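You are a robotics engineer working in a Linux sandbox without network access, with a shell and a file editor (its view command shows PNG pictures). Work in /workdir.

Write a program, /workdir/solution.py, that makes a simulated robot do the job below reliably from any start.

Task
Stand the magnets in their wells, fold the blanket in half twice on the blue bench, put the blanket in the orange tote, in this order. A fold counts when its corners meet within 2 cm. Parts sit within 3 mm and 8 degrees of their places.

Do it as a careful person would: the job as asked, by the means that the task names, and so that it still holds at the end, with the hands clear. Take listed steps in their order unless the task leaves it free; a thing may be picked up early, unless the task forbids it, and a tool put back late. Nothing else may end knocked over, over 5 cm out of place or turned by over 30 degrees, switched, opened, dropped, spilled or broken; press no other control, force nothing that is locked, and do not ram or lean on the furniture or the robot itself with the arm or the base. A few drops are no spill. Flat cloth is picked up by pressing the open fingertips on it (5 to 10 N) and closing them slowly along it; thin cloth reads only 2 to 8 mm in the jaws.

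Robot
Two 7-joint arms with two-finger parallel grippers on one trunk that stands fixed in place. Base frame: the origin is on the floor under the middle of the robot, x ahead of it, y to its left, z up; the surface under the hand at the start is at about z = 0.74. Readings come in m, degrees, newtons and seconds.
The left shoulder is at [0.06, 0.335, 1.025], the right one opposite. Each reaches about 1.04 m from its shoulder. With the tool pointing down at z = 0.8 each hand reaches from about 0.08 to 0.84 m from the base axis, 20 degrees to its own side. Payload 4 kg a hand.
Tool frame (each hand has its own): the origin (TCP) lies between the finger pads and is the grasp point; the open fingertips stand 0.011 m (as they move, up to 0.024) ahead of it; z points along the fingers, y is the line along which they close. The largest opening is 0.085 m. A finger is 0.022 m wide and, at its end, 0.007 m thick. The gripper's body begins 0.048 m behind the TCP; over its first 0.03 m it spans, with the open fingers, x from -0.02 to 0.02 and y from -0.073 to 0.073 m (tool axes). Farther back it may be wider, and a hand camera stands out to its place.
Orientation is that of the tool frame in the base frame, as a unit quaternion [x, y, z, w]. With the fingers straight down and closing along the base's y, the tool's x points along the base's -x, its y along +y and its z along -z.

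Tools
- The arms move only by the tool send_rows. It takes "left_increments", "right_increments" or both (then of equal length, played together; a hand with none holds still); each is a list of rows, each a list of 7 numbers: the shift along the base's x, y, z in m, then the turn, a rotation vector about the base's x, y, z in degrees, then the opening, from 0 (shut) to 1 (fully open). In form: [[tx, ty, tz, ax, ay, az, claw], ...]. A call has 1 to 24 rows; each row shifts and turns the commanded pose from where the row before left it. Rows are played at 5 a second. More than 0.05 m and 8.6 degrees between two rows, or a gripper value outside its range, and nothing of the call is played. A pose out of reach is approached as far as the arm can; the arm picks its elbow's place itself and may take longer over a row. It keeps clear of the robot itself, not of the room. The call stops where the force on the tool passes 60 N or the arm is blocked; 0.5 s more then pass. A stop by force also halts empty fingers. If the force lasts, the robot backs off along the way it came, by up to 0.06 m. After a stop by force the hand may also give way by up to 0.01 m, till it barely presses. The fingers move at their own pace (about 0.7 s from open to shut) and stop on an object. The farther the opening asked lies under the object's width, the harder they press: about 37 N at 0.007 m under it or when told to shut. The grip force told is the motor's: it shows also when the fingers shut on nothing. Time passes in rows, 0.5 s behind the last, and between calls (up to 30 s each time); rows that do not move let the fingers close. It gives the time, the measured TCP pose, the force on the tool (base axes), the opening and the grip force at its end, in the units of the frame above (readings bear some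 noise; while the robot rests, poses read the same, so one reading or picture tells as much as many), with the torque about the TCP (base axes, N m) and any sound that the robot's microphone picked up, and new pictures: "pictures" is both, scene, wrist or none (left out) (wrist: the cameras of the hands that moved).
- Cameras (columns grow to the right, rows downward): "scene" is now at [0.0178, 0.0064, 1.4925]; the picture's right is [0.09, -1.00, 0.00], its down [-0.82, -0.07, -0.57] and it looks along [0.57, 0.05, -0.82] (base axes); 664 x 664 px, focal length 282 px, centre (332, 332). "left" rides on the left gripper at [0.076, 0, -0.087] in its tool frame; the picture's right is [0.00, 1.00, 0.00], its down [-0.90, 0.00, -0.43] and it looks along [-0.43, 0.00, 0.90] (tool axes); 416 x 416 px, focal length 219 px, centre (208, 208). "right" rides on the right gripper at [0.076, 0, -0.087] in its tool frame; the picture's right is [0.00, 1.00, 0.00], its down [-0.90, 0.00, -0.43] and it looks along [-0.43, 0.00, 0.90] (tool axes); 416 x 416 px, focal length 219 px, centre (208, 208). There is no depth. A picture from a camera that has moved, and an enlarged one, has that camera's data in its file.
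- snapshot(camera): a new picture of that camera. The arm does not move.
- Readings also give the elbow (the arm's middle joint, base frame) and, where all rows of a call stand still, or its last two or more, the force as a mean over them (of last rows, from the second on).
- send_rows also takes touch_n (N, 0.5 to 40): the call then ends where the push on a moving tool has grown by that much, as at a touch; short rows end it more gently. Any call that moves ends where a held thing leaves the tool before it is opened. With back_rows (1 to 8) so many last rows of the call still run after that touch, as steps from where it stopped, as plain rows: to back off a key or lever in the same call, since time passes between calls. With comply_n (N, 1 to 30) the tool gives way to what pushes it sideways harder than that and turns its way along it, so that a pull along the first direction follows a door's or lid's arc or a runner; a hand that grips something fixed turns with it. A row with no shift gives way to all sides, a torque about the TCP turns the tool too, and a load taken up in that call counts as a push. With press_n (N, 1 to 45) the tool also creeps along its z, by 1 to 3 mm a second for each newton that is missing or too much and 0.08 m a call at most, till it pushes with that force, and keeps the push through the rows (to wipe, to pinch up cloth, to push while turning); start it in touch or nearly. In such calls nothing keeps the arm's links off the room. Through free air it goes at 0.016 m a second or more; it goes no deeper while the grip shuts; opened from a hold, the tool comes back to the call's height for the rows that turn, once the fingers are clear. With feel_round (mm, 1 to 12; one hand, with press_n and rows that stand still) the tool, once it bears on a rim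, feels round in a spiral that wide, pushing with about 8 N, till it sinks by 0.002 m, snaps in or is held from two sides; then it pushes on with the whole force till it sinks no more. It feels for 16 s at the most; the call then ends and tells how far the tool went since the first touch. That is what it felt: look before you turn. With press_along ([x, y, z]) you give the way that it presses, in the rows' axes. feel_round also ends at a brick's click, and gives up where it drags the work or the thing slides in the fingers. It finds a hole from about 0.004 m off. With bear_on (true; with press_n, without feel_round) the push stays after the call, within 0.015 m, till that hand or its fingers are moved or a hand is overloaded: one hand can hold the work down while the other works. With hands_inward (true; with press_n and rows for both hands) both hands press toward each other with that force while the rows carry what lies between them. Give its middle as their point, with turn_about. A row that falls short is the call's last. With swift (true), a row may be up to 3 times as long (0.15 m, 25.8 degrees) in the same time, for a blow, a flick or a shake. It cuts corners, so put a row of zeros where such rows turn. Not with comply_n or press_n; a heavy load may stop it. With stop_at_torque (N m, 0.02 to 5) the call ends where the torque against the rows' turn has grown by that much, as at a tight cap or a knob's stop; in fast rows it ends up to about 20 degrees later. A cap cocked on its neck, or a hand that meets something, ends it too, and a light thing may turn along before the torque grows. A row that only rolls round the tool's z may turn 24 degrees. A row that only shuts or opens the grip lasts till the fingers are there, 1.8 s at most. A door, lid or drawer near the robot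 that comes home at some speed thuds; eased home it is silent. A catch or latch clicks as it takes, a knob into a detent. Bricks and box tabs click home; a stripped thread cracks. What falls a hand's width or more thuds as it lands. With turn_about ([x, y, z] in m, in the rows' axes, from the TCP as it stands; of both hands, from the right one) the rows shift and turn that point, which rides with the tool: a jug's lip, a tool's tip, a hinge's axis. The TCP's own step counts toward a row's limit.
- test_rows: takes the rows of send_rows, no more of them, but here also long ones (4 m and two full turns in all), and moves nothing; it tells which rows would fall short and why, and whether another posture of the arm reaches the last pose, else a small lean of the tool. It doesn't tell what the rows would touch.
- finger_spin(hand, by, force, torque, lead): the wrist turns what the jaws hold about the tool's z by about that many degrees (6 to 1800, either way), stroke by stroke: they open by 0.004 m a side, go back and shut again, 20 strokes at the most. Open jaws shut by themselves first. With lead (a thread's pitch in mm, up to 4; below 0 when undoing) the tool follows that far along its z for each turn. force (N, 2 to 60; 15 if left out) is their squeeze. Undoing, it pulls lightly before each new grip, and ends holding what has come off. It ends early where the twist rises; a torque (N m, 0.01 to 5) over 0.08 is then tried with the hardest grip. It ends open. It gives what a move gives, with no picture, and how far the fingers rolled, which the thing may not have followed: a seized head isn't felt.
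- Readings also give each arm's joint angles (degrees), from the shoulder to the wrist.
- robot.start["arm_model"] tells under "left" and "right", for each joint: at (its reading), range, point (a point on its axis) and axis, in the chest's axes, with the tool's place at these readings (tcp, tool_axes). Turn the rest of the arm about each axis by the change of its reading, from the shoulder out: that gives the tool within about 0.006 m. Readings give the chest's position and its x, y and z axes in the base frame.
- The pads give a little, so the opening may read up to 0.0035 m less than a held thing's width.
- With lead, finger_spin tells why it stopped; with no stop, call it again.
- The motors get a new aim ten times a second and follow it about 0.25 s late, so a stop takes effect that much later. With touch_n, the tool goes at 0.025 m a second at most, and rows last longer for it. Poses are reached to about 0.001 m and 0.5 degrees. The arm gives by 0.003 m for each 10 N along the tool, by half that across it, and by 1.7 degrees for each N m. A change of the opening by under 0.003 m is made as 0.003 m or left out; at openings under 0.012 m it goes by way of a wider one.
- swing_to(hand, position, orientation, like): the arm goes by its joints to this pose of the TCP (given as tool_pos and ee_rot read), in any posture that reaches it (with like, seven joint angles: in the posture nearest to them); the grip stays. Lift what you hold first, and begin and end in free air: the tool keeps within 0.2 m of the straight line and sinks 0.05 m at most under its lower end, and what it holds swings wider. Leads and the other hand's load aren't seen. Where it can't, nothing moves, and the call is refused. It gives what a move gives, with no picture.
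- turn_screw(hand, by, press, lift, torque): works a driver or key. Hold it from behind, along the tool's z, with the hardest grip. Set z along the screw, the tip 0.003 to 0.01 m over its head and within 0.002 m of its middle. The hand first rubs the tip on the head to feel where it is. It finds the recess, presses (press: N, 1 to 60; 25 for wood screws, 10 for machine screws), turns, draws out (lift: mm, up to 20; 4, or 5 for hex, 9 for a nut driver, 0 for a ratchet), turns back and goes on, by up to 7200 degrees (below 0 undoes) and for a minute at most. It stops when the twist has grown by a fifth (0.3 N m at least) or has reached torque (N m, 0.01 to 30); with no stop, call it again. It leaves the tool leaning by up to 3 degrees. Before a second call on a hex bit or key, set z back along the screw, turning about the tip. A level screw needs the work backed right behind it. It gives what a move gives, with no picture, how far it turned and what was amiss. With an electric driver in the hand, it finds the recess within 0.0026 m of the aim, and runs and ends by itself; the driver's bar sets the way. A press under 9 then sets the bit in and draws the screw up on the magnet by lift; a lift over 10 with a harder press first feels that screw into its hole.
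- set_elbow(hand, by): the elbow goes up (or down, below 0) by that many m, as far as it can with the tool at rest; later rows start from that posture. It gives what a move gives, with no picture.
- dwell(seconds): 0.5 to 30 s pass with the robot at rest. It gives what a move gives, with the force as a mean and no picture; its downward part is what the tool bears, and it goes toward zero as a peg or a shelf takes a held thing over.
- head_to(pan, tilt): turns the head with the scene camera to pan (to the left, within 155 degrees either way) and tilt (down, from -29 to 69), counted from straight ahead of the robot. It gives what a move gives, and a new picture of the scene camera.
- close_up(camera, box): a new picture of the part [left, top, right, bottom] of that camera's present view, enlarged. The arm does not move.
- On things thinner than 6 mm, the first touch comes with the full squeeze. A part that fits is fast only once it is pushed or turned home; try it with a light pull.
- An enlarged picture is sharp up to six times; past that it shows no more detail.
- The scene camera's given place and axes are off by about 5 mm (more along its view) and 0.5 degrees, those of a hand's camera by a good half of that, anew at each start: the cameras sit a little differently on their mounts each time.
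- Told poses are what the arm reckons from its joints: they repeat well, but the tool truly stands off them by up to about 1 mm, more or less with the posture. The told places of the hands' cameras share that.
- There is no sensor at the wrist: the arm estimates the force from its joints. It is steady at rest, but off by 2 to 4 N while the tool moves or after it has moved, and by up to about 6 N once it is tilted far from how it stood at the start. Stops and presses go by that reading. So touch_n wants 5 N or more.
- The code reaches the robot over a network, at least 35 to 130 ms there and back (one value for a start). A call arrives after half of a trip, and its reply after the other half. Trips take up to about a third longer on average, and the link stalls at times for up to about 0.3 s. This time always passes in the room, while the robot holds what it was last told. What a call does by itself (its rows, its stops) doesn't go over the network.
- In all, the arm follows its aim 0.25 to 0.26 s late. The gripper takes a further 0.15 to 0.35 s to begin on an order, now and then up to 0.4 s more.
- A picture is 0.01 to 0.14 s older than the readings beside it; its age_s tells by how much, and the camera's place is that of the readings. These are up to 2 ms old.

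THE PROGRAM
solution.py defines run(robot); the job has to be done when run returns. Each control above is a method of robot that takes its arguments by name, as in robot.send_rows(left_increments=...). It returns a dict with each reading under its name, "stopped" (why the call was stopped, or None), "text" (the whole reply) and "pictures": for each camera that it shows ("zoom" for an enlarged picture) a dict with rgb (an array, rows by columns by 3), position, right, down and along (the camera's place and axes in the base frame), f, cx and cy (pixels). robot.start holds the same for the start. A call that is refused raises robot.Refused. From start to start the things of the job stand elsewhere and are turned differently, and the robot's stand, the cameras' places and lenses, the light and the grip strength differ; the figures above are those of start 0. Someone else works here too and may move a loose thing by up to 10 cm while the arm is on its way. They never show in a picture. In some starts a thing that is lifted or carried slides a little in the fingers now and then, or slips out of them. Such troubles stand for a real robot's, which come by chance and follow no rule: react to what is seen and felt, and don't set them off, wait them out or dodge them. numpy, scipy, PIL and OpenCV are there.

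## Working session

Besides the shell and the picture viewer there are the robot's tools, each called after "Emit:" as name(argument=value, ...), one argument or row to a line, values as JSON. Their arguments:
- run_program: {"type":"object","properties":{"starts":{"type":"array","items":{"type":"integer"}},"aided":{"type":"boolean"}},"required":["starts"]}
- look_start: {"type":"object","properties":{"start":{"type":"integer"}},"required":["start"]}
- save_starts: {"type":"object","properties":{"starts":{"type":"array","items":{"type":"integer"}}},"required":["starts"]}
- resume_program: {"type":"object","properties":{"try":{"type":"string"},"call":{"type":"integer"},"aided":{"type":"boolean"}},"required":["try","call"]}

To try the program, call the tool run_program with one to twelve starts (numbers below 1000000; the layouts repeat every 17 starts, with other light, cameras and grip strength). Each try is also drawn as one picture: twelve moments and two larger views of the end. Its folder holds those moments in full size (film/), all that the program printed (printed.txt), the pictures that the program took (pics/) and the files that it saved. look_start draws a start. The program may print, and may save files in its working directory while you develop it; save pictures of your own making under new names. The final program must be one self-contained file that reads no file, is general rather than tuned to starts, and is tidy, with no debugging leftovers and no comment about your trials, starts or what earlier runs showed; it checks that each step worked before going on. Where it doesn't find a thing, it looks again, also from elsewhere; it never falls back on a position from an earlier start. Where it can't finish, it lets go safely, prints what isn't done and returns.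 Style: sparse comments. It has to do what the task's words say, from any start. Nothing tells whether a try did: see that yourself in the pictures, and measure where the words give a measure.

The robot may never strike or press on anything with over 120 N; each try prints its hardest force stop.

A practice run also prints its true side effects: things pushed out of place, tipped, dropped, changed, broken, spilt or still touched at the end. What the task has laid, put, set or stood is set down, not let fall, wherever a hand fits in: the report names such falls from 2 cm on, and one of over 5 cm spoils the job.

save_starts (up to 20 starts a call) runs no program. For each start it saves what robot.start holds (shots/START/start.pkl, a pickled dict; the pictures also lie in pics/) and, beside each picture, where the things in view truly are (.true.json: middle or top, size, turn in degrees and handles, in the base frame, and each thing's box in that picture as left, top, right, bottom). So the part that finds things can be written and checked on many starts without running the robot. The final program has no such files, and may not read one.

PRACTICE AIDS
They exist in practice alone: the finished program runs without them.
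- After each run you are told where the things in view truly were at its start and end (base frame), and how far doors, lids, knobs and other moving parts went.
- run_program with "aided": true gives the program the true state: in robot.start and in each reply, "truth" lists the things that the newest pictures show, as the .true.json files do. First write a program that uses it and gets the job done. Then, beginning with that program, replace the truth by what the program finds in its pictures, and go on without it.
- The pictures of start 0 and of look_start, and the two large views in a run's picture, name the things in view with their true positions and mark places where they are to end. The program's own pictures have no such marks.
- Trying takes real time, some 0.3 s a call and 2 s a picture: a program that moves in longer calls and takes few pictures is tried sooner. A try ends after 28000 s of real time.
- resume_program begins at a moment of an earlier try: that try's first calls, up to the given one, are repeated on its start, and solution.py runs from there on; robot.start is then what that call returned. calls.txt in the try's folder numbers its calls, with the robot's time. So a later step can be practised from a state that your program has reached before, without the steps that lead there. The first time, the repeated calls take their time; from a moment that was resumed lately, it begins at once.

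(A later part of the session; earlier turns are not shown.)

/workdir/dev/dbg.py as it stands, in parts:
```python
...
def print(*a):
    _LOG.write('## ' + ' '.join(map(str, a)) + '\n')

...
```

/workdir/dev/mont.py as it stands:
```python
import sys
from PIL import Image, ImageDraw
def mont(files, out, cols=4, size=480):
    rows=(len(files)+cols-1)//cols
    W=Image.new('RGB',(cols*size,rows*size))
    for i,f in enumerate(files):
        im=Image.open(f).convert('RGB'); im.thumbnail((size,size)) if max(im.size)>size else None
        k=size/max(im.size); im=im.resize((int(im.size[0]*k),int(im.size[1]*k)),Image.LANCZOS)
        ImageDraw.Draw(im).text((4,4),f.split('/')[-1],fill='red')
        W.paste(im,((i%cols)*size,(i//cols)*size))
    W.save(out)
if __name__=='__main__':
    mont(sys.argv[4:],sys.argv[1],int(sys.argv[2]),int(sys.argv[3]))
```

```bash
cd /workdir && ls runs/006_start0 runs/006_start0/pics runs/006_start0/film; cut -c1-260 runs/006_start0/log.txt | grep -v '^     >' | head -70
```

```text
runs/006_start0:
calls.txt
film
film.png
log.txt
pics
printed.txt
solution.py

runs/006_start0/film:
00_0s.png
01_8s.png
02_22s.png
03_31s.png
04_38s.png
05_43s.png
06_56s.png
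07_61s.png
08_67s.png
09_72s.png
10_78s.png
11_78s.png

runs/006_start0/pics:
000_left.json
000_left.png
000_right.json
000_right.png
000_scene.json
000_scene.png
005_left.json
005_left.png
012_right.json
012_right.png
013_right.json
013_right.png
016_right.json
016_right.png
017_right.json
017_right.png
024_right.json
024_right.png
025_right.json
025_right.png
032_right.json
032_right.png
034_right.json
034_right.png
041_scene.json
041_scene.png
## [0.68  0.195 0.74 ] {'left': array([  0.68 ,   0.195,   1.58 , -12.724,  90.   ]), 'right': array([  0.68 ,   0.195,   1.58 ,  40.525, 115.   ])} {'left': np.float64(-52.5), 'right': np.float64(67.5)}
[1] swing_to swing<_run_code<_run_module_as_main t=8.2 real=8  | l [0.459 0.636 1.06 ] F[-0.9, 1.5, -1.6] gap 0.0852 g0.1 q[-49   8 -13  96   3  51  -2]
     c [[0.459, 0.328, 0.741], [0.58, 0.3, 0.741], [0.656, 0.43, 0.741], [0.667, 0.32, 0.741]] open 0.25 top 0.797
[2] swing_to swing<_run_code<_run_module_as_main t=16.6 real=16  | r [ 0.554 -0.258  1.06 ] F[0.3, 0.7, -0.4] gap 0.0852 g0.1 q[ -5   8 -15  97   3  50  -2]
[3] send_rows view_from<survey<take_any t=19.5 real=20 left | l [0.59  0.306 1.07 ] F[-1.9, 1.1, -1.3] gap 0.0852 g0.0 q[-22  14 -31  89  11  54  -8]
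[4] send_rows pinch<take_any<hold_diagonal t=22.4 real=25  | l [0.491 0.3   0.747] F[-0.5, 1.7, -1.7] gap 0.04 g0.1 q[  0  36  -4 126  29   4 -28]
     c [[0.459, 0.328, 0.741], [0.579, 0.3, 0.741], [0.656, 0.43, 0.741], [0.667, 0.32, 0.741]] open 0.27 top 0.796
[5] send_rows pinch<take_any<hold_diagonal t=25.4 real=43  | l [0.494 0.3   0.746] F[0.6, 2.4, 8.6] gap 0.0064 g26.6 q[  0  36  -4 126  29   3 -27]
     c [[0.474, 0.331, 0.741], [0.581, 0.296, 0.741], [0.656, 0.43, 0.741], [0.667, 0.32, 0.741]] open 0.26 top 0.796
[6] send_rows pinch<take_any<hold_diagonal t=26.4 real=48  | l [0.491 0.3   0.762] F[-1.0, 1.0, -0.1] gap 0.004 g16.7 q[ -1  34  -6 125  28   7 -27]
     c [[0.451, 0.326, 0.741], [0.581, 0.295, 0.741], [0.656, 0.43, 0.741], [0.667, 0.32, 0.741]] open 0.27 top 0.795
[7] send_rows hoist<hold_diagonal<_run_code t=31.4 real=76  | l [0.681 0.195 1.579] F[-2.8, 1.7, -1.3] gap 0.0036 g37.1 q[-14   4 -29  62   5  26  -2]
     c [[0.702, 0.208, 1.531], [0.679, 0.138, 1.456], [0.768, 0.187, 1.187], [0.706, 0.179, 1.226]] open 0.09 top 1.628
[8] send_rows view_from<lowest_end<catch_lowest t=36.0 real=97 right | r [0.671 0.016 0.971] F[-0.6, 0.5, 0.3] gap 0.0852 g0.0 q[-33 108 -95  96  32   7  75]
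     c [[0.7, 0.208, 1.531], [0.678, 0.137, 1.457], [0.746, 0.186, 1.186], [0.692, 0.176, 1.226]] open 0.08 top 1.628
[9] send_rows view_from<lowest_end<catch_lowest t=37.8 real=104 right | r [0.559 0.062 0.97 ] F[-0.3, 0.7, 0.1] gap 0.0852 g0.1 q[-32 105 -85 116  28 -17  79]
     c [[0.7, 0.208, 1.531], [0.678, 0.137, 1.457], [0.746, 0.186, 1.185], [0.692, 0.177, 1.226]] open 0.08 top 1.628
[10] send_rows lowest_end<catch_lowest<hold_diagonal t=39.9 real=112  | l [0.68  0.195 1.459] F[-3.2, 0.8, -0.2] gap 0.0036 g37.2 q[-11  -1 -22  89 -30   3  30]
     c [[0.7, 0.209, 1.411], [0.679, 0.139, 1.337], [0.745, 0.187, 1.066], [0.689, 0.176, 1.107]] open 0.08 top 1.508
[11] send_rows view_from<lowest_end<catch_lowest t=41.3 real=117 right | r [0.56  0.061 0.97 ] F[-0.1, -0.3, 0.2] gap 0.0852 g0.0 q[-32 105 -85 116  28 -17  79]
     c [[0.7, 0.209, 1.411], [0.677, 0.137, 1.337], [0.746, 0.188, 1.065], [0.691, 0.178, 1.106]] open 0.08 top 1.508
[12] send_rows view_from<lowest_end<catch_lowest t=43.1 real=125 right | r [0.671 0.016 0.97 ] F[-0.2, 1.0, 0.2] gap 0.0852 g0.1 q[-33 108 -95  96  30   7  77]
     c [[0.699, 0.209, 1.411], [0.678, 0.139, 1.337], [0.746, 0.188, 1.066], [0.69, 0.177, 1.106]] open 0.08 top 1.508
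[13] send_rows catch_lowest<hold_diagonal<_run_code t=46.0 real=135  | r [0.687 0.148 1.104] F[-0.4, -0.4, -0.2] gap 0.0852 g0.1 q[-16  87 -93  87  22  -4  65]
     c [[0.7, 0.209, 1.411], [0.677, 0.138, 1.337], [0.745, 0.187, 1.065], [0.691, 0.178, 1.106]] open 0.08 top 1.508
[14] send_rows grip<catch_lowest<hold_diagonal t=48.0 real=140  | r [0.686 0.148 1.104] F[-0.6, -0.3, -0.4] gap 0.0 g27.4 q[-16  87 -93  87  22  -4  65]
[15] send_rows grip<catch_lowest<hold_diagonal t=49.8 real=144  | r [0.686 0.148 1.104] F[-0.4, -0.3, -0.2] gap 0.0852 g0.1 q[-16  87 -93  87  22  -4  65]
[16] send_rows catch_lowest<hold_diagonal<_run_code t=51.8 real=152  | r [0.633 0.019 1.091] F[-0.3, 1.0, 0.5] gap 0.0852 g0.0 q[-35  90 -94 104  24  -2  65]
     c [[0.7, 0.209, 1.41], [0.677, 0.137, 1.337], [0.745, 0.187, 1.065], [0.691, 0.177, 1.106]] open 0.08 top 1.508
[17] send_rows view_from<lowest_end<catch_lowest t=54.2 real=160 right | r [0.67  0.016 0.97 ] F[-0.2, -0.4, 0.5] gap 0.0852 g0.1 q[-33 109 -96  96  34   7  74]
     c [[0.7, 0.209, 1.41], [0.677, 0.138, 1.337], [0.745, 0.187, 1.065], [0.691, 0.178, 1.106]] open 0.08 top 1.508
[18] send_rows view_from<lowest_end<catch_lowest t=56.0 real=167 right | r [0.56  0.062 0.97 ] F[0.5, 0.3, -0.1] gap 0.0852 g0.1 q[-32 104 -84 116  28 -17  78]
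[19] send_rows catch_lowest<hold_diagonal<_run_code t=59.1 real=177  | r [0.686 0.148 1.104] F[-0.2, 0.8, 1.2] gap 0.0852 g0.2 q[-16  87 -93  88  20  -5  67]
     c [[0.7, 0.209, 1.411], [0.677, 0.138, 1.337], [0.745, 0.187, 1.066], [0.691, 0.177, 1.106]] open 0.08 top 1.508
[20] send_rows grip<catch_lowest<hold_diagonal t=61.1 real=182  | r [0.685 0.148 1.104] F[0.1, 0.9, 0.9] gap 0.0 g26.3 q[-16  87 -93  88  20  -5  67]
     c [[0.7, 0.209, 1.411], [0.677, 0.138, 1.337], [0.746, 0.187, 1.065], [0.691, 0.177, 1.106]] open 0.08 top 1.508
[21] send_rows grip<catch_lowest<hold_diagonal t=62.9 real=189  | r [0.685 0.148 1.104] F[-0.1, 0.9, 1.2] gap 0.0852 g0.2 q[-16  87 -93  88  20  -5  67]
     c [[0.7, 0.209, 1.411], [0.677, 0.138, 1.337], [0.746, 0.186, 1.065], [0.691, 0.177, 1.106]] open 0.08 top 1.508
[22] send_rows catch_lowest<hold_diagonal<_run_code t=65.0 real=196  | r [0.632 0.018 1.091] F[-0.6, 0.4, 0.2] gap 0.0852 g0.0 q[-35  90 -94 105  22  -2  66]
     c [[0.7, 0.209, 1.411], [0.677, 0.137, 1.337], [0.746, 0.187, 1.065], [0.691, 0.177, 1.106]] open 0.08 top 1.508
[23] send_rows view_from<lowest_end<catch_lowest t=67.4 real=215 right | r [0.671 0.016 0.969] F[-0.5, 1.1, 1.1] gap 0.0852 g0.0 q[-33 108 -95  96  32   7  75]
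     c [[0.7, 0.209, 1.411], [0.677, 0.138, 1.337], [0.746, 0.186, 1.065], [0.691, 0.177, 1.106]] open 0.08 top 1.508
[24] send_rows view_from<lowest_end<catch_lowest t=69.3 real=230 right | r [0.56  0.061 0.97 ] F[0.8, 0.5, 0.7] gap 0.0852 g0.1 q[-32 105 -85 116  27 -17  80]
     c [[0.7, 0.209, 1.411], [0.677, 0.138, 1.337], [0.746, 0.187, 1.065], [0.691, 0.178, 1.106]] open 0.08 top 1.508
[25] send_rows catch_lowest<hold_diagonal<_run_code t=72.4 real=247  | r [0.688 0.149 1.104] F[-0.7, 0.2, -0.6] gap 0.0852 g0.0 q[-16  88 -94  87  19  -4  69]
[26] send_rows grip<catch_lowest<hold_diagonal t=74.2 real=255  | r [0.688 0.149 1.104] F[-0.6, 0.1, -0.7] gap 0.0 g29.6 q[-16  88 -94  87  19  -4  69]
     c [[0.7, 0.209, 1.411], [0.677, 0.138, 1.337], [0.746, 0.186, 1.065], [0.691, 0.177, 1.106]] open 0.08 top 1.508
[27] send_rows grip<catch_lowest<hold_diagonal t=76.0 real=264  | r [0.688 0.149 1.104] F[-0.7, 0.2, -0.7] gap 0.0852 g0.1 q[-16  88 -94  87  19  -4  69]
     c [[0.7, 0.209, 1.411], [0.677, 0.138, 1.337], [0.746, 0.187, 1.065], [0.692, 0.178, 1.106]] open 0.08 top 1.508
[28] send_rows catch_lowest<hold_diagonal<_run_code t=78.0 real=276  | r [0.633 0.02  1.092] F[0.1, 0.4, 1.1] gap 0.0852 g0.0 q[-35  90 -94 105  21  -2  68]
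     c [[0.7, 0.209, 1.411], [0.677, 0.138, 1.337], [0.746, 0.187, 1.065], [0.691, 0.178, 1.106]] open 0.08 top 1.508
## Traceback (most recent call last):
  File "solution.py", line 543, in run
    b.hold_diagonal()
    ~~~~~~~~~~~~~~~^^
  File "solution.py", line 489, in hold_diagonal
    length = self.catch_lowest(taker)
  File "solution.py", line 455, in catch_lowest
    raise Setback('could not catch the hanging end')
<run_path>.Setback: could not catch the hanging end

[29] snapshot look<_run_code<_run_module_as_main t=None real=279 scene
     c [[0.7, 0.209, 1.411], [0.677, 0.138, 1.337], [0.746, 0.187, 1.065], [0.691, 0.177, 1.106]] open 0.08 top 1.508
```

```bash
cd /workdir && python3 dev/mont.py v/a.png 4 416 runs/006_start0/pics/{005_left,012_right,013_right,016_right,017_right,041_scene}.png runs/006_start0/film/{04_38s,11_78s}.png
```

```text
(no output)
```

View /workdir/v/a.png

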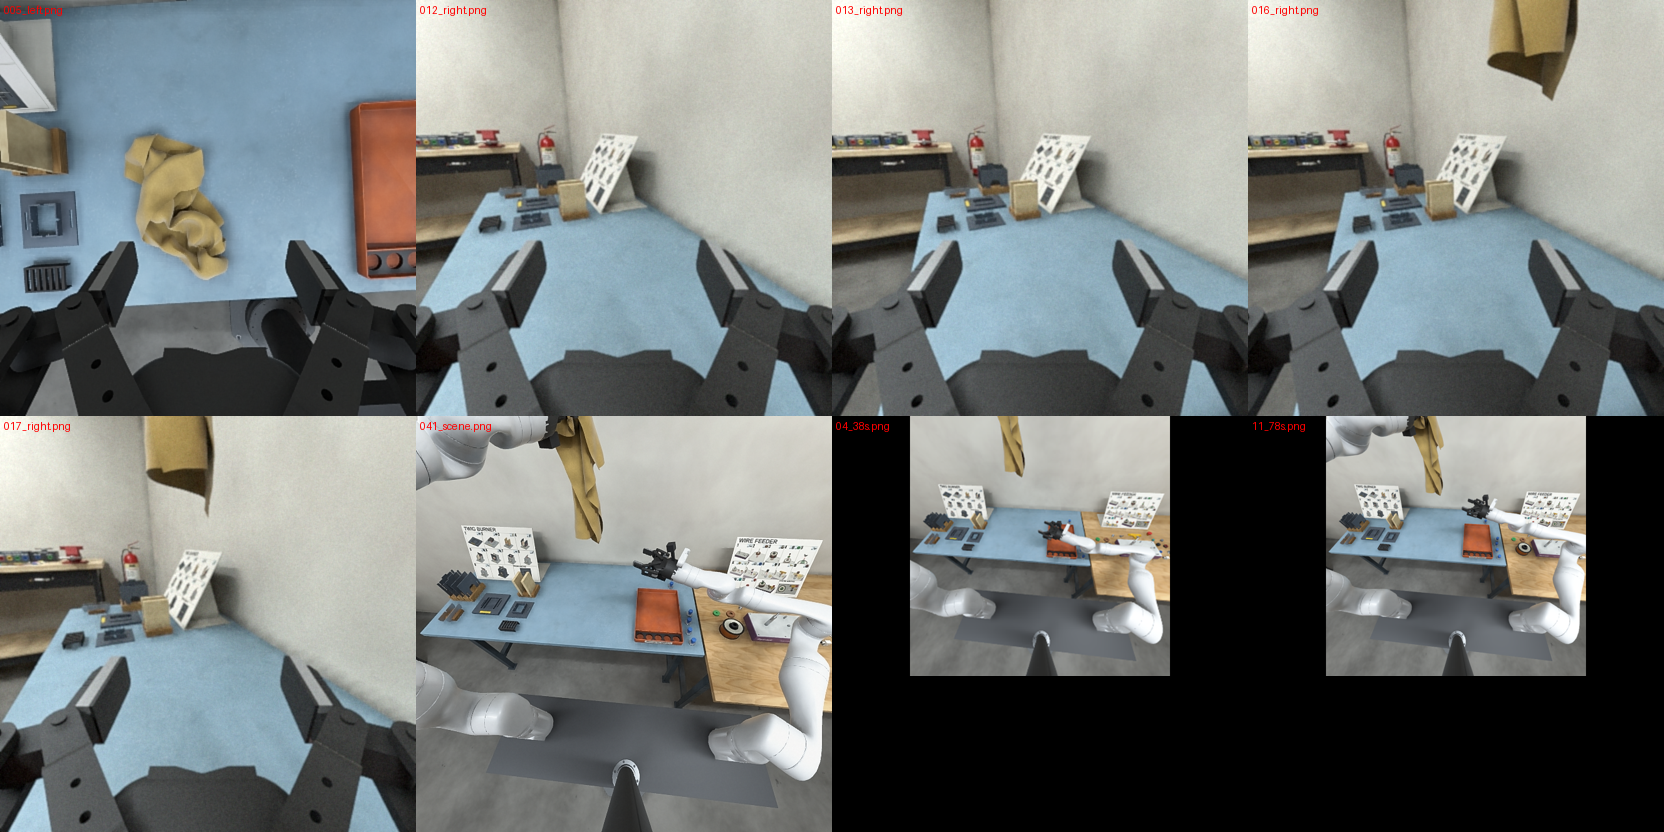

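```bash
cd /workdir && for s in 1 7 9; do echo == $s; grep -A1 -E 'grip<catch|^## (len|span)' runs/006_start$s/log.txt | grep -v '^--' | grep -v 'gap 0.0852' | sed -e 's/send_rows //; s/<hold_diagonal//; s/real=[0-9]*//; s/F\[[^]]*\]//' | cut -c1-170 | head -24; done; for s in 2 4; do echo == $s; tail -22 runs/006_start$s/log.txt | grep -E '^\[|>' | cut -c1-260; done
```

```text
== 1
[11] grip<catch_lowest t=48.1   | l [0.645 0.053 1.12 ]  gap 0.002 g30.5 q[-36  55 -55 102 -90  46 153]
     c [[0.624, 0.099, 1.087], [0.685, 0.071, 1.146], [0.632, 0.077, 1.49], [0.624, 0.041, 1.405]] open 0.09 top 1.6
## length 0.48466239011128986
[12] level<_run_code t=52.7   | l [0.639 0.216 1.25 ]  gap 0.002 g31.1 q[-34   2 -46  89   2  34  -1] | r [ 0.64  -0.125  1.25 ] F[0.5, 1.5, -0.8] gap 0.0031 g4.0 q[  2  
[19] grip<catch_lowest t=71.7   | r [0.655 0.072 1.104]  gap 0.0017 g31.1 q[-27  89 -96  98  -6  -4  94]
     c [[0.592, 0.067, 1.559], [0.642, 0.05, 1.332], [0.681, 0.085, 1.079], [0.582, 0.053, 1.173]] open 0.09 top 1.605
## length 0.4990999999999999
[20] level<_run_code t=75.8   | l [0.64  0.215 1.25 ]  gap 0.002 g30.5 q[-30   2 -42  90   2  34   0] | r [ 0.64  -0.126  1.25 ] F[0.6, 1.1, -1.1] gap 0.0017 g31.2 q[  7 
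[27] grip<catch_lowest t=95.4   | l [0.64  0.03  1.109]  gap 0.002 g31.3 q[-41  88 -95 103  -7   5  93]
     c [[0.642, 0.025, 1.077], [0.666, 0.006, 1.155], [0.674, 0.054, 1.558], [0.61, 0.072, 1.388]] open 0.09 top 1.611
## length 0.493903552033758
[28] level<_run_code t=99.1   | l [0.64  0.215 1.251]  gap 0.002 g30.8 q[-39   3 -52  89   4  34  -2] | r [ 0.64  -0.125  1.25 ] F[0.1, 0.7, -0.1] gap 0.0017 g30.7 q[  7 
[35] grip<catch_lowest t=119.8   | r [0.585 0.054 1.116]  gap 0.0017 g31.1 q[  20   37   12  115 -125   85  152]
     c [[0.642, 0.044, 1.548], [0.572, 0.01, 1.336], [0.576, 0.031, 1.073], [0.679, 0.115, 1.185]] open 0.07 top 1.604
## length 0.4877853466159414
[36] level<_run_code t=124.3   | l [0.64  0.215 1.251]  gap 0.002 g31.1 q[-34   2 -46  89   2  34   0] | r [ 0.64  -0.126  1.25 ] F[-0.7, 3.1, -2.6] gap 0.0017 g30.4 q[47
[43] grip<catch_lowest t=147.8   | l [0.667 0.084 1.144]  gap 0.0027 g5.1 q[-45  85 -97  96  -2  16  84]
     c [[0.675, 0.062, 1.103], [0.677, 0.05, 1.207], [0.619, 0.03, 1.542], [0.624, -0.001, 1.356]] open 0.07 top 1.612
## length 0.4592102495209591
[44] level<_run_code t=151.4   | l [0.641 0.215 1.251]  gap 0.0027 g4.9 q[-43   3 -56  89   4  34  -1] | r [ 0.639 -0.125  1.251] F[-1.5, 1.0, -0.8] gap 0.0017 g30.7 q[40
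[51] grip<catch_lowest t=175.1   | r [ 0.659 -0.009  1.125]  gap 0.0 g23.6 q[-37  83 -92  99 -42   8 124]
     c [[0.658, 0.046, 1.54], [0.625, 0.074, 1.371], [0.669, 0.01, 1.106], [0.627, 0.096, 1.184]] open 0.08 top 1.604
[52] grip<catch_lowest t=176.8   | r [ 0.659 -0.009  1.125]  gap 0.0853 g0.1 q[-37  83 -92  99 -42   8 124]
[53] catch_lowest<_run_code t=178.8   | r [ 0.607 -0.14   1.114]  gap 0.0853 g0.1 q[-57  79 -87 106 -39  22 120]
== 7
[11] grip<catch_lowest t=47.4   | r [ 0.678 -0.004  1.124]  gap 0.0015 g36.9 q[-35  84 -93  95 -21   8 105]
     c [[0.642, 0.007, 1.539], [0.673, 0.012, 1.337], [0.673, -0.016, 1.098], [0.615, -0.009, 1.188]] open 0.09 top 1.599
## length 0.4790000000000001
[12] level<_run_code t=51.2   | l [0.64  0.195 1.25 ]  gap 0.0025 g36.6 q[ -6   2 -19  89   0  34   0] | r [ 0.64  -0.146  1.25 ] F[-0.2, -0.6, 0.8] gap 0.0015 g37.0 q[ -
[19] grip<catch_lowest t=70.2   | l [ 0.625 -0.042  1.107]  gap 0.002 g36.3 q[-32  90 -97 105 -22  -6 111]
     c [[0.616, -0.026, 1.065], [0.594, 0.073, 1.222], [0.629, 0.018, 1.554], [0.685, 0.012, 1.295]] open 0.08 top 1.606
## length 0.4970854603498147
[20] level<_run_code t=73.5   | l [0.64  0.194 1.25 ]  gap 0.002 g36.1 q[ -51   31 -105   88 -113  -56  134] | r [ 0.64  -0.145  1.25 ] F[1.7, -1.1, -0.8] gap 0.0015 g36.
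[27] grip<catch_lowest t=94.8   | r [ 0.667 -0.032  1.128]  gap 0.0 g24.4 q[-40  75 -83  97 -62  18 139]
     c [[0.62, 0.036, 1.54], [0.629, 0.013, 1.314], [0.703, -0.016, 1.109], [0.735, 0.054, 1.251]] open 0.08 top 1.612
[28] grip<catch_lowest t=96.5   | r [ 0.667 -0.032  1.127]  gap 0.0853 g0.0 q[-40  75 -83  97 -62  18 139]
     c [[0.62, 0.036, 1.54], [0.629, 0.013, 1.314], [0.703, -0.017, 1.109], [0.735, 0.054, 1.251]] open 0.08 top 1.612
[33] grip<catch_lowest t=107.8   | r [ 0.667 -0.031  1.128]  gap 0.0 g29.2 q[-40  77 -85  97 -58  17 135]
     c [[0.62, 0.036, 1.54], [0.629, 0.013, 1.314], [0.702, -0.016, 1.109], [0.735, 0.054, 1.25]] open 0.08 top 1.612
[34] grip<catch_lowest t=109.4   | r [ 0.667 -0.031  1.128]  gap 0.0853 g0.0 q[-40  77 -85  97 -58  17 135]
     c [[0.62, 0.036, 1.54], [0.629, 0.013, 1.314], [0.703, -0.017, 1.109], [0.735, 0.054, 1.25]] open 0.08 top 1.612
[39] grip<catch_lowest t=120.7   | r [ 0.669 -0.028  1.129]  gap 0.0 g27.4 q[-39  77 -85  96 -56  16 133]
     c [[0.62, 0.036, 1.54], [0.629, 0.013, 1.314], [0.702, -0.016, 1.109], [0.735, 0.054, 1.251]] open 0.08 top 1.612
[40] grip<catch_lowest t=122.9   | r [ 0.669 -0.028  1.129]  gap 0.0853 g0.0 q[-39  77 -85  96 -56  16 133]
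     c [[0.62, 0.036, 1.54], [0.629, 0.013, 1.314], [0.703, -0.017, 1.109], [0.735, 0.054, 1.25]] open 0.08 top 1.612
== 9
[11] grip<catch_lowest t=47.2   | r [ 0.636 -0.026  1.129]  gap 0.0021 g42.9 q[-41  82 -93 103 -44   6 125]
     c [[0.636, -0.031, 1.082], [0.691, -0.069, 1.2], [0.636, -0.004, 1.546], [0.706, 0.051, 1.331]] open 0.08 top 1.603
## length 0.4750549344331281
[12] level<_run_code t=50.8   | l [0.65  0.166 1.25 ]  gap 0.0039 g7.0 q[ -1   4 -17  87   3  34  -2] | r [ 0.649 -0.175  1.25 ] F[-1.1, 0.9, 1.4] gap 0.0021 g42.4 q[ -48
[19] grip<catch_lowest t=70.3   | l [0.709 0.01  1.142]  gap 0.0015 g42.4 q[-34  81 -92  87 -20  14 100]
     c [[0.65, -0.013, 1.533], [0.633, 0.005, 1.298], [0.705, 0.018, 1.109], [0.619, 0.117, 1.248]] open 0.07 top 1.614
## length 0.4611594331325102
[20] level<_run_code t=73.9   | l [0.65  0.166 1.251]  gap 0.0015 g42.5 q[ -7   4 -24  87   3  34  -1] | r [ 0.65  -0.175  1.25 ] F[-1.6, 0.5, 0.9] gap 0.0021 g43.0 q[ -4
[27] grip<catch_lowest t=93.3   | r [0.683 0.034 1.116]  gap 0.0015 g42.9 q[-31  84 -91  93 -50   6 134]
     c [[0.682, 0.033, 1.088], [0.614, 0.033, 1.219], [0.643, 0.0, 1.548], [0.642, -0.004, 1.298]] open 0.07 top 1.611
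## length 0.48742253768944677
[28] level<_run_code t=96.3   | l [0.65  0.164 1.249]  gap 0.0015 g42.6 q[ -6   4 -23  87   3  34  -2] | r [ 0.65  -0.174  1.25 ] F[-1.6, -0.3, 2.2] gap 0.0015 g42.5 q[ -
[35] grip<catch_lowest t=116.6   | l [ 0.652 -0.039  1.124]  gap 0.0021 g42.8 q[-32  86 -96 100 -19  -1 104]
     c [[0.648, -0.006, 1.551], [0.606, -0.016, 1.317], [0.662, -0.057, 1.078], [0.635, -0.045, 1.176]] open 0.08 top 1.609
## length 0.4784963846030079
[36] level<_run_code t=120.7   | l [0.651 0.166 1.25 ]  gap 0.0021 g42.9 q[ -5   4 -22  87   2  34   0] | r [ 0.65  -0.176  1.25 ] F[-0.7, 0.9, 1.0] gap 0.0015 g42.7 q[ -
[43] grip<catch_lowest t=140.8   | r [ 0.676 -0.04   1.137]  gap 0.0 g34.4 q[-40  74 -82  95 -58  20 133]
     c [[0.672, -0.02, 1.119], [0.611, 0.019, 1.184], [0.667, -0.01, 1.534], [0.62, 0.053, 1.386]] open 0.08 top 1.615
     c [[0.671, -0.019, 1.119], [0.611, 0.019, 1.184], [0.667, -0.01, 1.534], [0.62, 0.053, 1.386]] open 0.08 top 1.615
[49] grip<catch_lowest t=155.0   | r [ 0.674 -0.043  1.136]  gap 0.0 g34.6 q[-40  74 -83  95 -57  20 132]
     c [[0.672, -0.02, 1.119], [0.611, 0.019, 1.184], [0.667, -0.009, 1.533], [0.62, 0.053, 1.386]] open 0.08 top 1.615
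     c [[0.673, -0.02, 1.119], [0.612, 0.019, 1.184], [0.667, -0.01, 1.533], [0.62, 0.053, 1.386]] open 0.08 top 1.615
[55] grip<catch_lowest t=168.0   | r [ 0.675 -0.041  1.136]  gap 0.0 g34.3 q[-40  74 -83  95 -56  20 132]
     c [[0.673, -0.02, 1.119], [0.612, 0.019, 1.184], [0.667, -0.009, 1.533], [0.62, 0.053, 1.386]] open 0.08 top 1.615
== 2
<run_path>.Setback: a hand did not get to its place
[33] snapshot look<_run_code<_run_module_as_main t=None real=503 scene
== 4
<run_path>.Setback: a hand did not get to its place
[17] snapshot look<_run_code<_run_module_as_main t=None real=186 scene
```

```bash
cd /workdir && for s in 2 4; do echo == $s; head -1 runs/006_start$s/log.txt | cut -c1-250; grep -E '^\[|^     >' runs/006_start$s/log.txt | tail -9 | sed -e 's/send_rows //; s/<hold_diagonal//; s/real=[0-9]*//; s/F\[[^]]*\]//g' | cut -c1-250; done; python3 - <<'E'
import pickle
s=pickle.load(open('/workdir/shots/0/start.pkl','rb'))
for h in ('left','right'):
    m=s['arm_model'][h]
    print(h, m if not isinstance(m,dict) else {k:v for k,v in m.items()})
E
```

```text
== 2
## [0.62  0.225 0.74 ] {'left': array([  0.62 ,   0.225,   1.58 , -11.113,  85.   ]), 'right': array([  0.62 ,   0.225,   1.58 ,  45.   , 110.   ])} {'left': np.float64(-52.5), 'right': np.float64(15.0)}
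[26] catch_lowest<_run_code t=98.9   | r [0.694 0.259 1.102]  gap 0.0851 g0.0 q[  51   56  -14   72  133   65 -135]
[27] grip<catch_lowest t=100.9   | r [0.694 0.259 1.101]  gap 0.0021 g23.6 q[  51   56  -14   73  133   65 -136]
[28] level<_run_code t=104.7   | l [0.62  0.396 1.249]  gap 0.0015 g23.9 q[-105  -18  -70   93  -50   47   41] | r [0.619 0.056 1.251]  gap 0.0021 g24.0 q[ -7  22 -63  75  42  43 -27]
[29] grip<_run_code t=106.4   | l [0.62  0.395 1.25 ]  gap 0.0851 g0.1 q[-105  -18  -70   93  -50   47   41]
[30] withdraw<_run_code t=109.7   | l [0.431 0.67  1.06 ]  gap 0.0851 g0.1 q[-168  -23  -99   95  -36   60   34]
[31] hoist<_run_code t=113.6   | r [0.62  0.224 1.58 ]  gap 0.0021 g23.7 q[  21   29  -49   56  138   17 -112]
[32] view_from<lowest_end<catch_lowest t=116.9  left | l [0.493 0.545 1.02 ]  gap 0.0851 g0.0 q[-175  -32  -92  129  -92   86  127]
     > left hand out of reach, approached as far as the arm can: row 9 (row 9: joint 1 at its end (1 is at the shoulder); short by 0.004 m and 2.0 degrees)
[33] snapshot look<_run_code<_run_module_as_main t=None  scene
== 4
## [ 0.64  -0.223  0.74 ] {'left': array([  0.64 ,  -0.223,   1.58 , -43.88 , 110.   ]), 'right': array([ 0.64 , -0.223,  1.58 , 10.931, 85.   ])} {'left': np.float64(-82.5), 'right': np.float64(-30.0)}
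[10] catch_lowest<_run_code t=43.0   | l [ 0.684 -0.247  1.108]  gap 0.0852 g0.0 q[ -1  86 -91  60  -9  23  96]
[11] grip<catch_lowest t=44.7   | l [ 0.684 -0.247  1.107]  gap 0.0016 g28.6 q[ -1  86 -91  61  -9  23  96]
[12] level<_run_code t=48.2   | l [ 0.76  -0.103  1.251]  gap 0.0016 g28.7 q[ 40  29  16  61 -21  26  14] | r [ 0.52  -0.343  1.25 ]  gap 0.0024 g28.9 q[-30 -18 -16 104 -22  40  21]
[13] grip<_run_code t=49.9   | r [ 0.52  -0.343  1.25 ]  gap 0.0852 g0.1 q[-30 -18 -16 104 -22  40  21]
[14] withdraw<_run_code t=53.1   | r [ 0.446 -0.652  1.06 ]  gap 0.0852 g0.0 q[-45   8  -6  97   1  50   0]
[15] hoist<_run_code t=56.0   | l [ 0.64  -0.222  1.58 ]  gap 0.0016 g29.6 q[ 37  26 -12  53 -17  -9  23]
[16] view_from<lowest_end<catch_lowest t=59.1  right | r [ 0.456 -0.418  1.016]  gap 0.0852 g0.1 q[-85 -38 -72 145  28  -9 -67]
     > right hand out of reach, approached as far as the arm can: row 8 (row 8: joint 4 at its end (1 is at the shoulder); short by 0.037 m and 6.0 degrees)
[17] snapshot look<_run_code<_run_module_as_main t=None  scene
left {'at': [-4.54, 16.18, -37.1, 88.07, 9.82, 79.06, 146.65], 'range': [[-175.0, 175.0], [-126.0, 126.0], [-175.0, 175.0], [2.0, 145.0], [-175.0, 175.0], [-117.0, 117.0], [-175.0, 175.0]], 'point': [[0.06, 0.33, -0.1284], [0.0596, 0.3354, 0.0], [0.1175, 0.3464, 0.2021], [0.1726, 0.3456, 0.4052], [0.3403, 0.2278, 0.3667], [0.4271, 0.1705, 0.3466], [0.427, 0.1702, 0.1792]], 'axis': [[0.0, 0.0, -1.0], [-0.0792, 0.9969, 0.0], [0.2777, 0.0221, 0.9604], [0.5144, 0.8409, -0.168], [0.8203, -0.5396, -0.1897], [0.5495, 0.8355, -0.0007], [-0.0003, -0.0006, -1.0]], 'slides': [False, False, False, False, False, False, False], 'tcp': [0.4269, 0.1702, 0.0371], 'tool_axes': [[-1.0, -0.0003, 0.0003], [-0.0003, 1.0, -0.0006], [-0.0003, -0.0006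, -1.0]]}
right {'at': [-38.0, 31.32, -66.75, 87.25, 29.0, 80.51, 149.47], 'range': [[-175.0, 175.0], [-126.0, 126.0], [-175.0, 175.0], [2.0, 145.0], [-175.0, 175.0], [-117.0, 117.0], [-175.0, 175.0]], 'point': [[0.06, -0.33, -0.1284], [0.0567, -0.3342, 0.0], [0.1389, -0.4066, 0.1797], [0.2227, -0.4689, 0.3625], [0.3975, -0.3595, 0.3314], [0.4875, -0.3063, 0.314], [0.4876, -0.3062, 0.1466]], 'axis': [[0.0, 0.0, 1.0], [0.6157, 0.788, 0.0], [-0.4096, 0.32, -0.8543], [-0.3755, 0.7943, 0.4776], [-0.8501, -0.5004, 0.1639], [-0.5074, 0.8617, -0.0008], [-0.0013, 0.0002, 1.0]], 'slides': [False, False, False, False, False, False, False], 'tcp': [0.4878, -0.3062, 0.0045], 'tool_axes': [[-1.0, 0.0008, -0.0013], [0.0008, 1.0, -0.0002], [0.0013, -0.0002, -1.0]]}
```

```bash
cd /workdir && ls runs/006_start13/pics runs/006_start15/pics | grep scene.png; python3 dev/mont.py v/a.png 2 664 $(ls runs/006_start13/pics/*scene.png | tail -1) $(ls runs/006_start15/pics/*scene.png | tail -1); for s in 13 15; do tail -6 runs/006_start$s/log.txt | cut -c1-300; done
```

```text
000_scene.png
032_scene.png
000_scene.png
022_scene.png
[21] send_rows stretch<hold_diagonal<_run_code t=74.6 real=268  | l [0.68  0.398 1.251] F[-1.7, -5.2, -2.5] gap 0.0015 g41.1 q[ -64   39 -107   84 -108  -60  140] | r [ 0.679 -0.146  1.25 ] F[-1.9, 7.2, 0.5] gap 0.0015 g40.4 q[ 31   8  23  82 -22  37  22]
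     > stopped in row 7 (left hand): the force on the tool changed by as much as was asked; the commanded pose now lies on the row's line, as far along as the tool got
     c [[0.664, -0.152, 1.229], [0.676, 0.075, 1.023], [0.668, 0.398, 1.23], [0.679, 0.168, 1.044]] open 0.13 top 1.281
## span 0.5443066902192721
[22] snapshot look<_run_code<_run_module_as_main t=None real=271 scene
     c [[0.664, -0.152, 1.229], [0.688, 0.073, 1.025], [0.668, 0.398, 1.23], [0.684, 0.168, 1.044]] open 0.13 top 1.281
[13] send_rows stretch<hold_diagonal<_run_code t=57.9 real=156  | l [0.68  0.343 1.251] F[2.1, -7.2, 1.2] gap 0.0024 g25.6 q[-29   6 -26  85 -10  36  15] | r [ 0.68  -0.215  1.25 ] F[1.7, 8.2, 1.6] gap 0.0027 g25.6 q[  9   6   3  84 -15  36  19]
     > stopped in row 8 (left hand): the force on the tool changed by as much as was asked; the commanded pose now lies on the row's line, as far along as the tool got
     c [[0.657, -0.223, 1.232], [0.676, -0.033, 1.057], [0.651, 0.346, 1.263], [0.71, 0.138, 1.042]] open 0.16 top 1.286
## span 0.5581787447693172
[14] snapshot look<_run_code<_run_module_as_main t=None real=158 scene
     c [[0.657, -0.223, 1.232], [0.663, -0.03, 1.059], [0.651, 0.346, 1.263], [0.71, 0.138, 1.043]] open 0.17 top 1.286
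```

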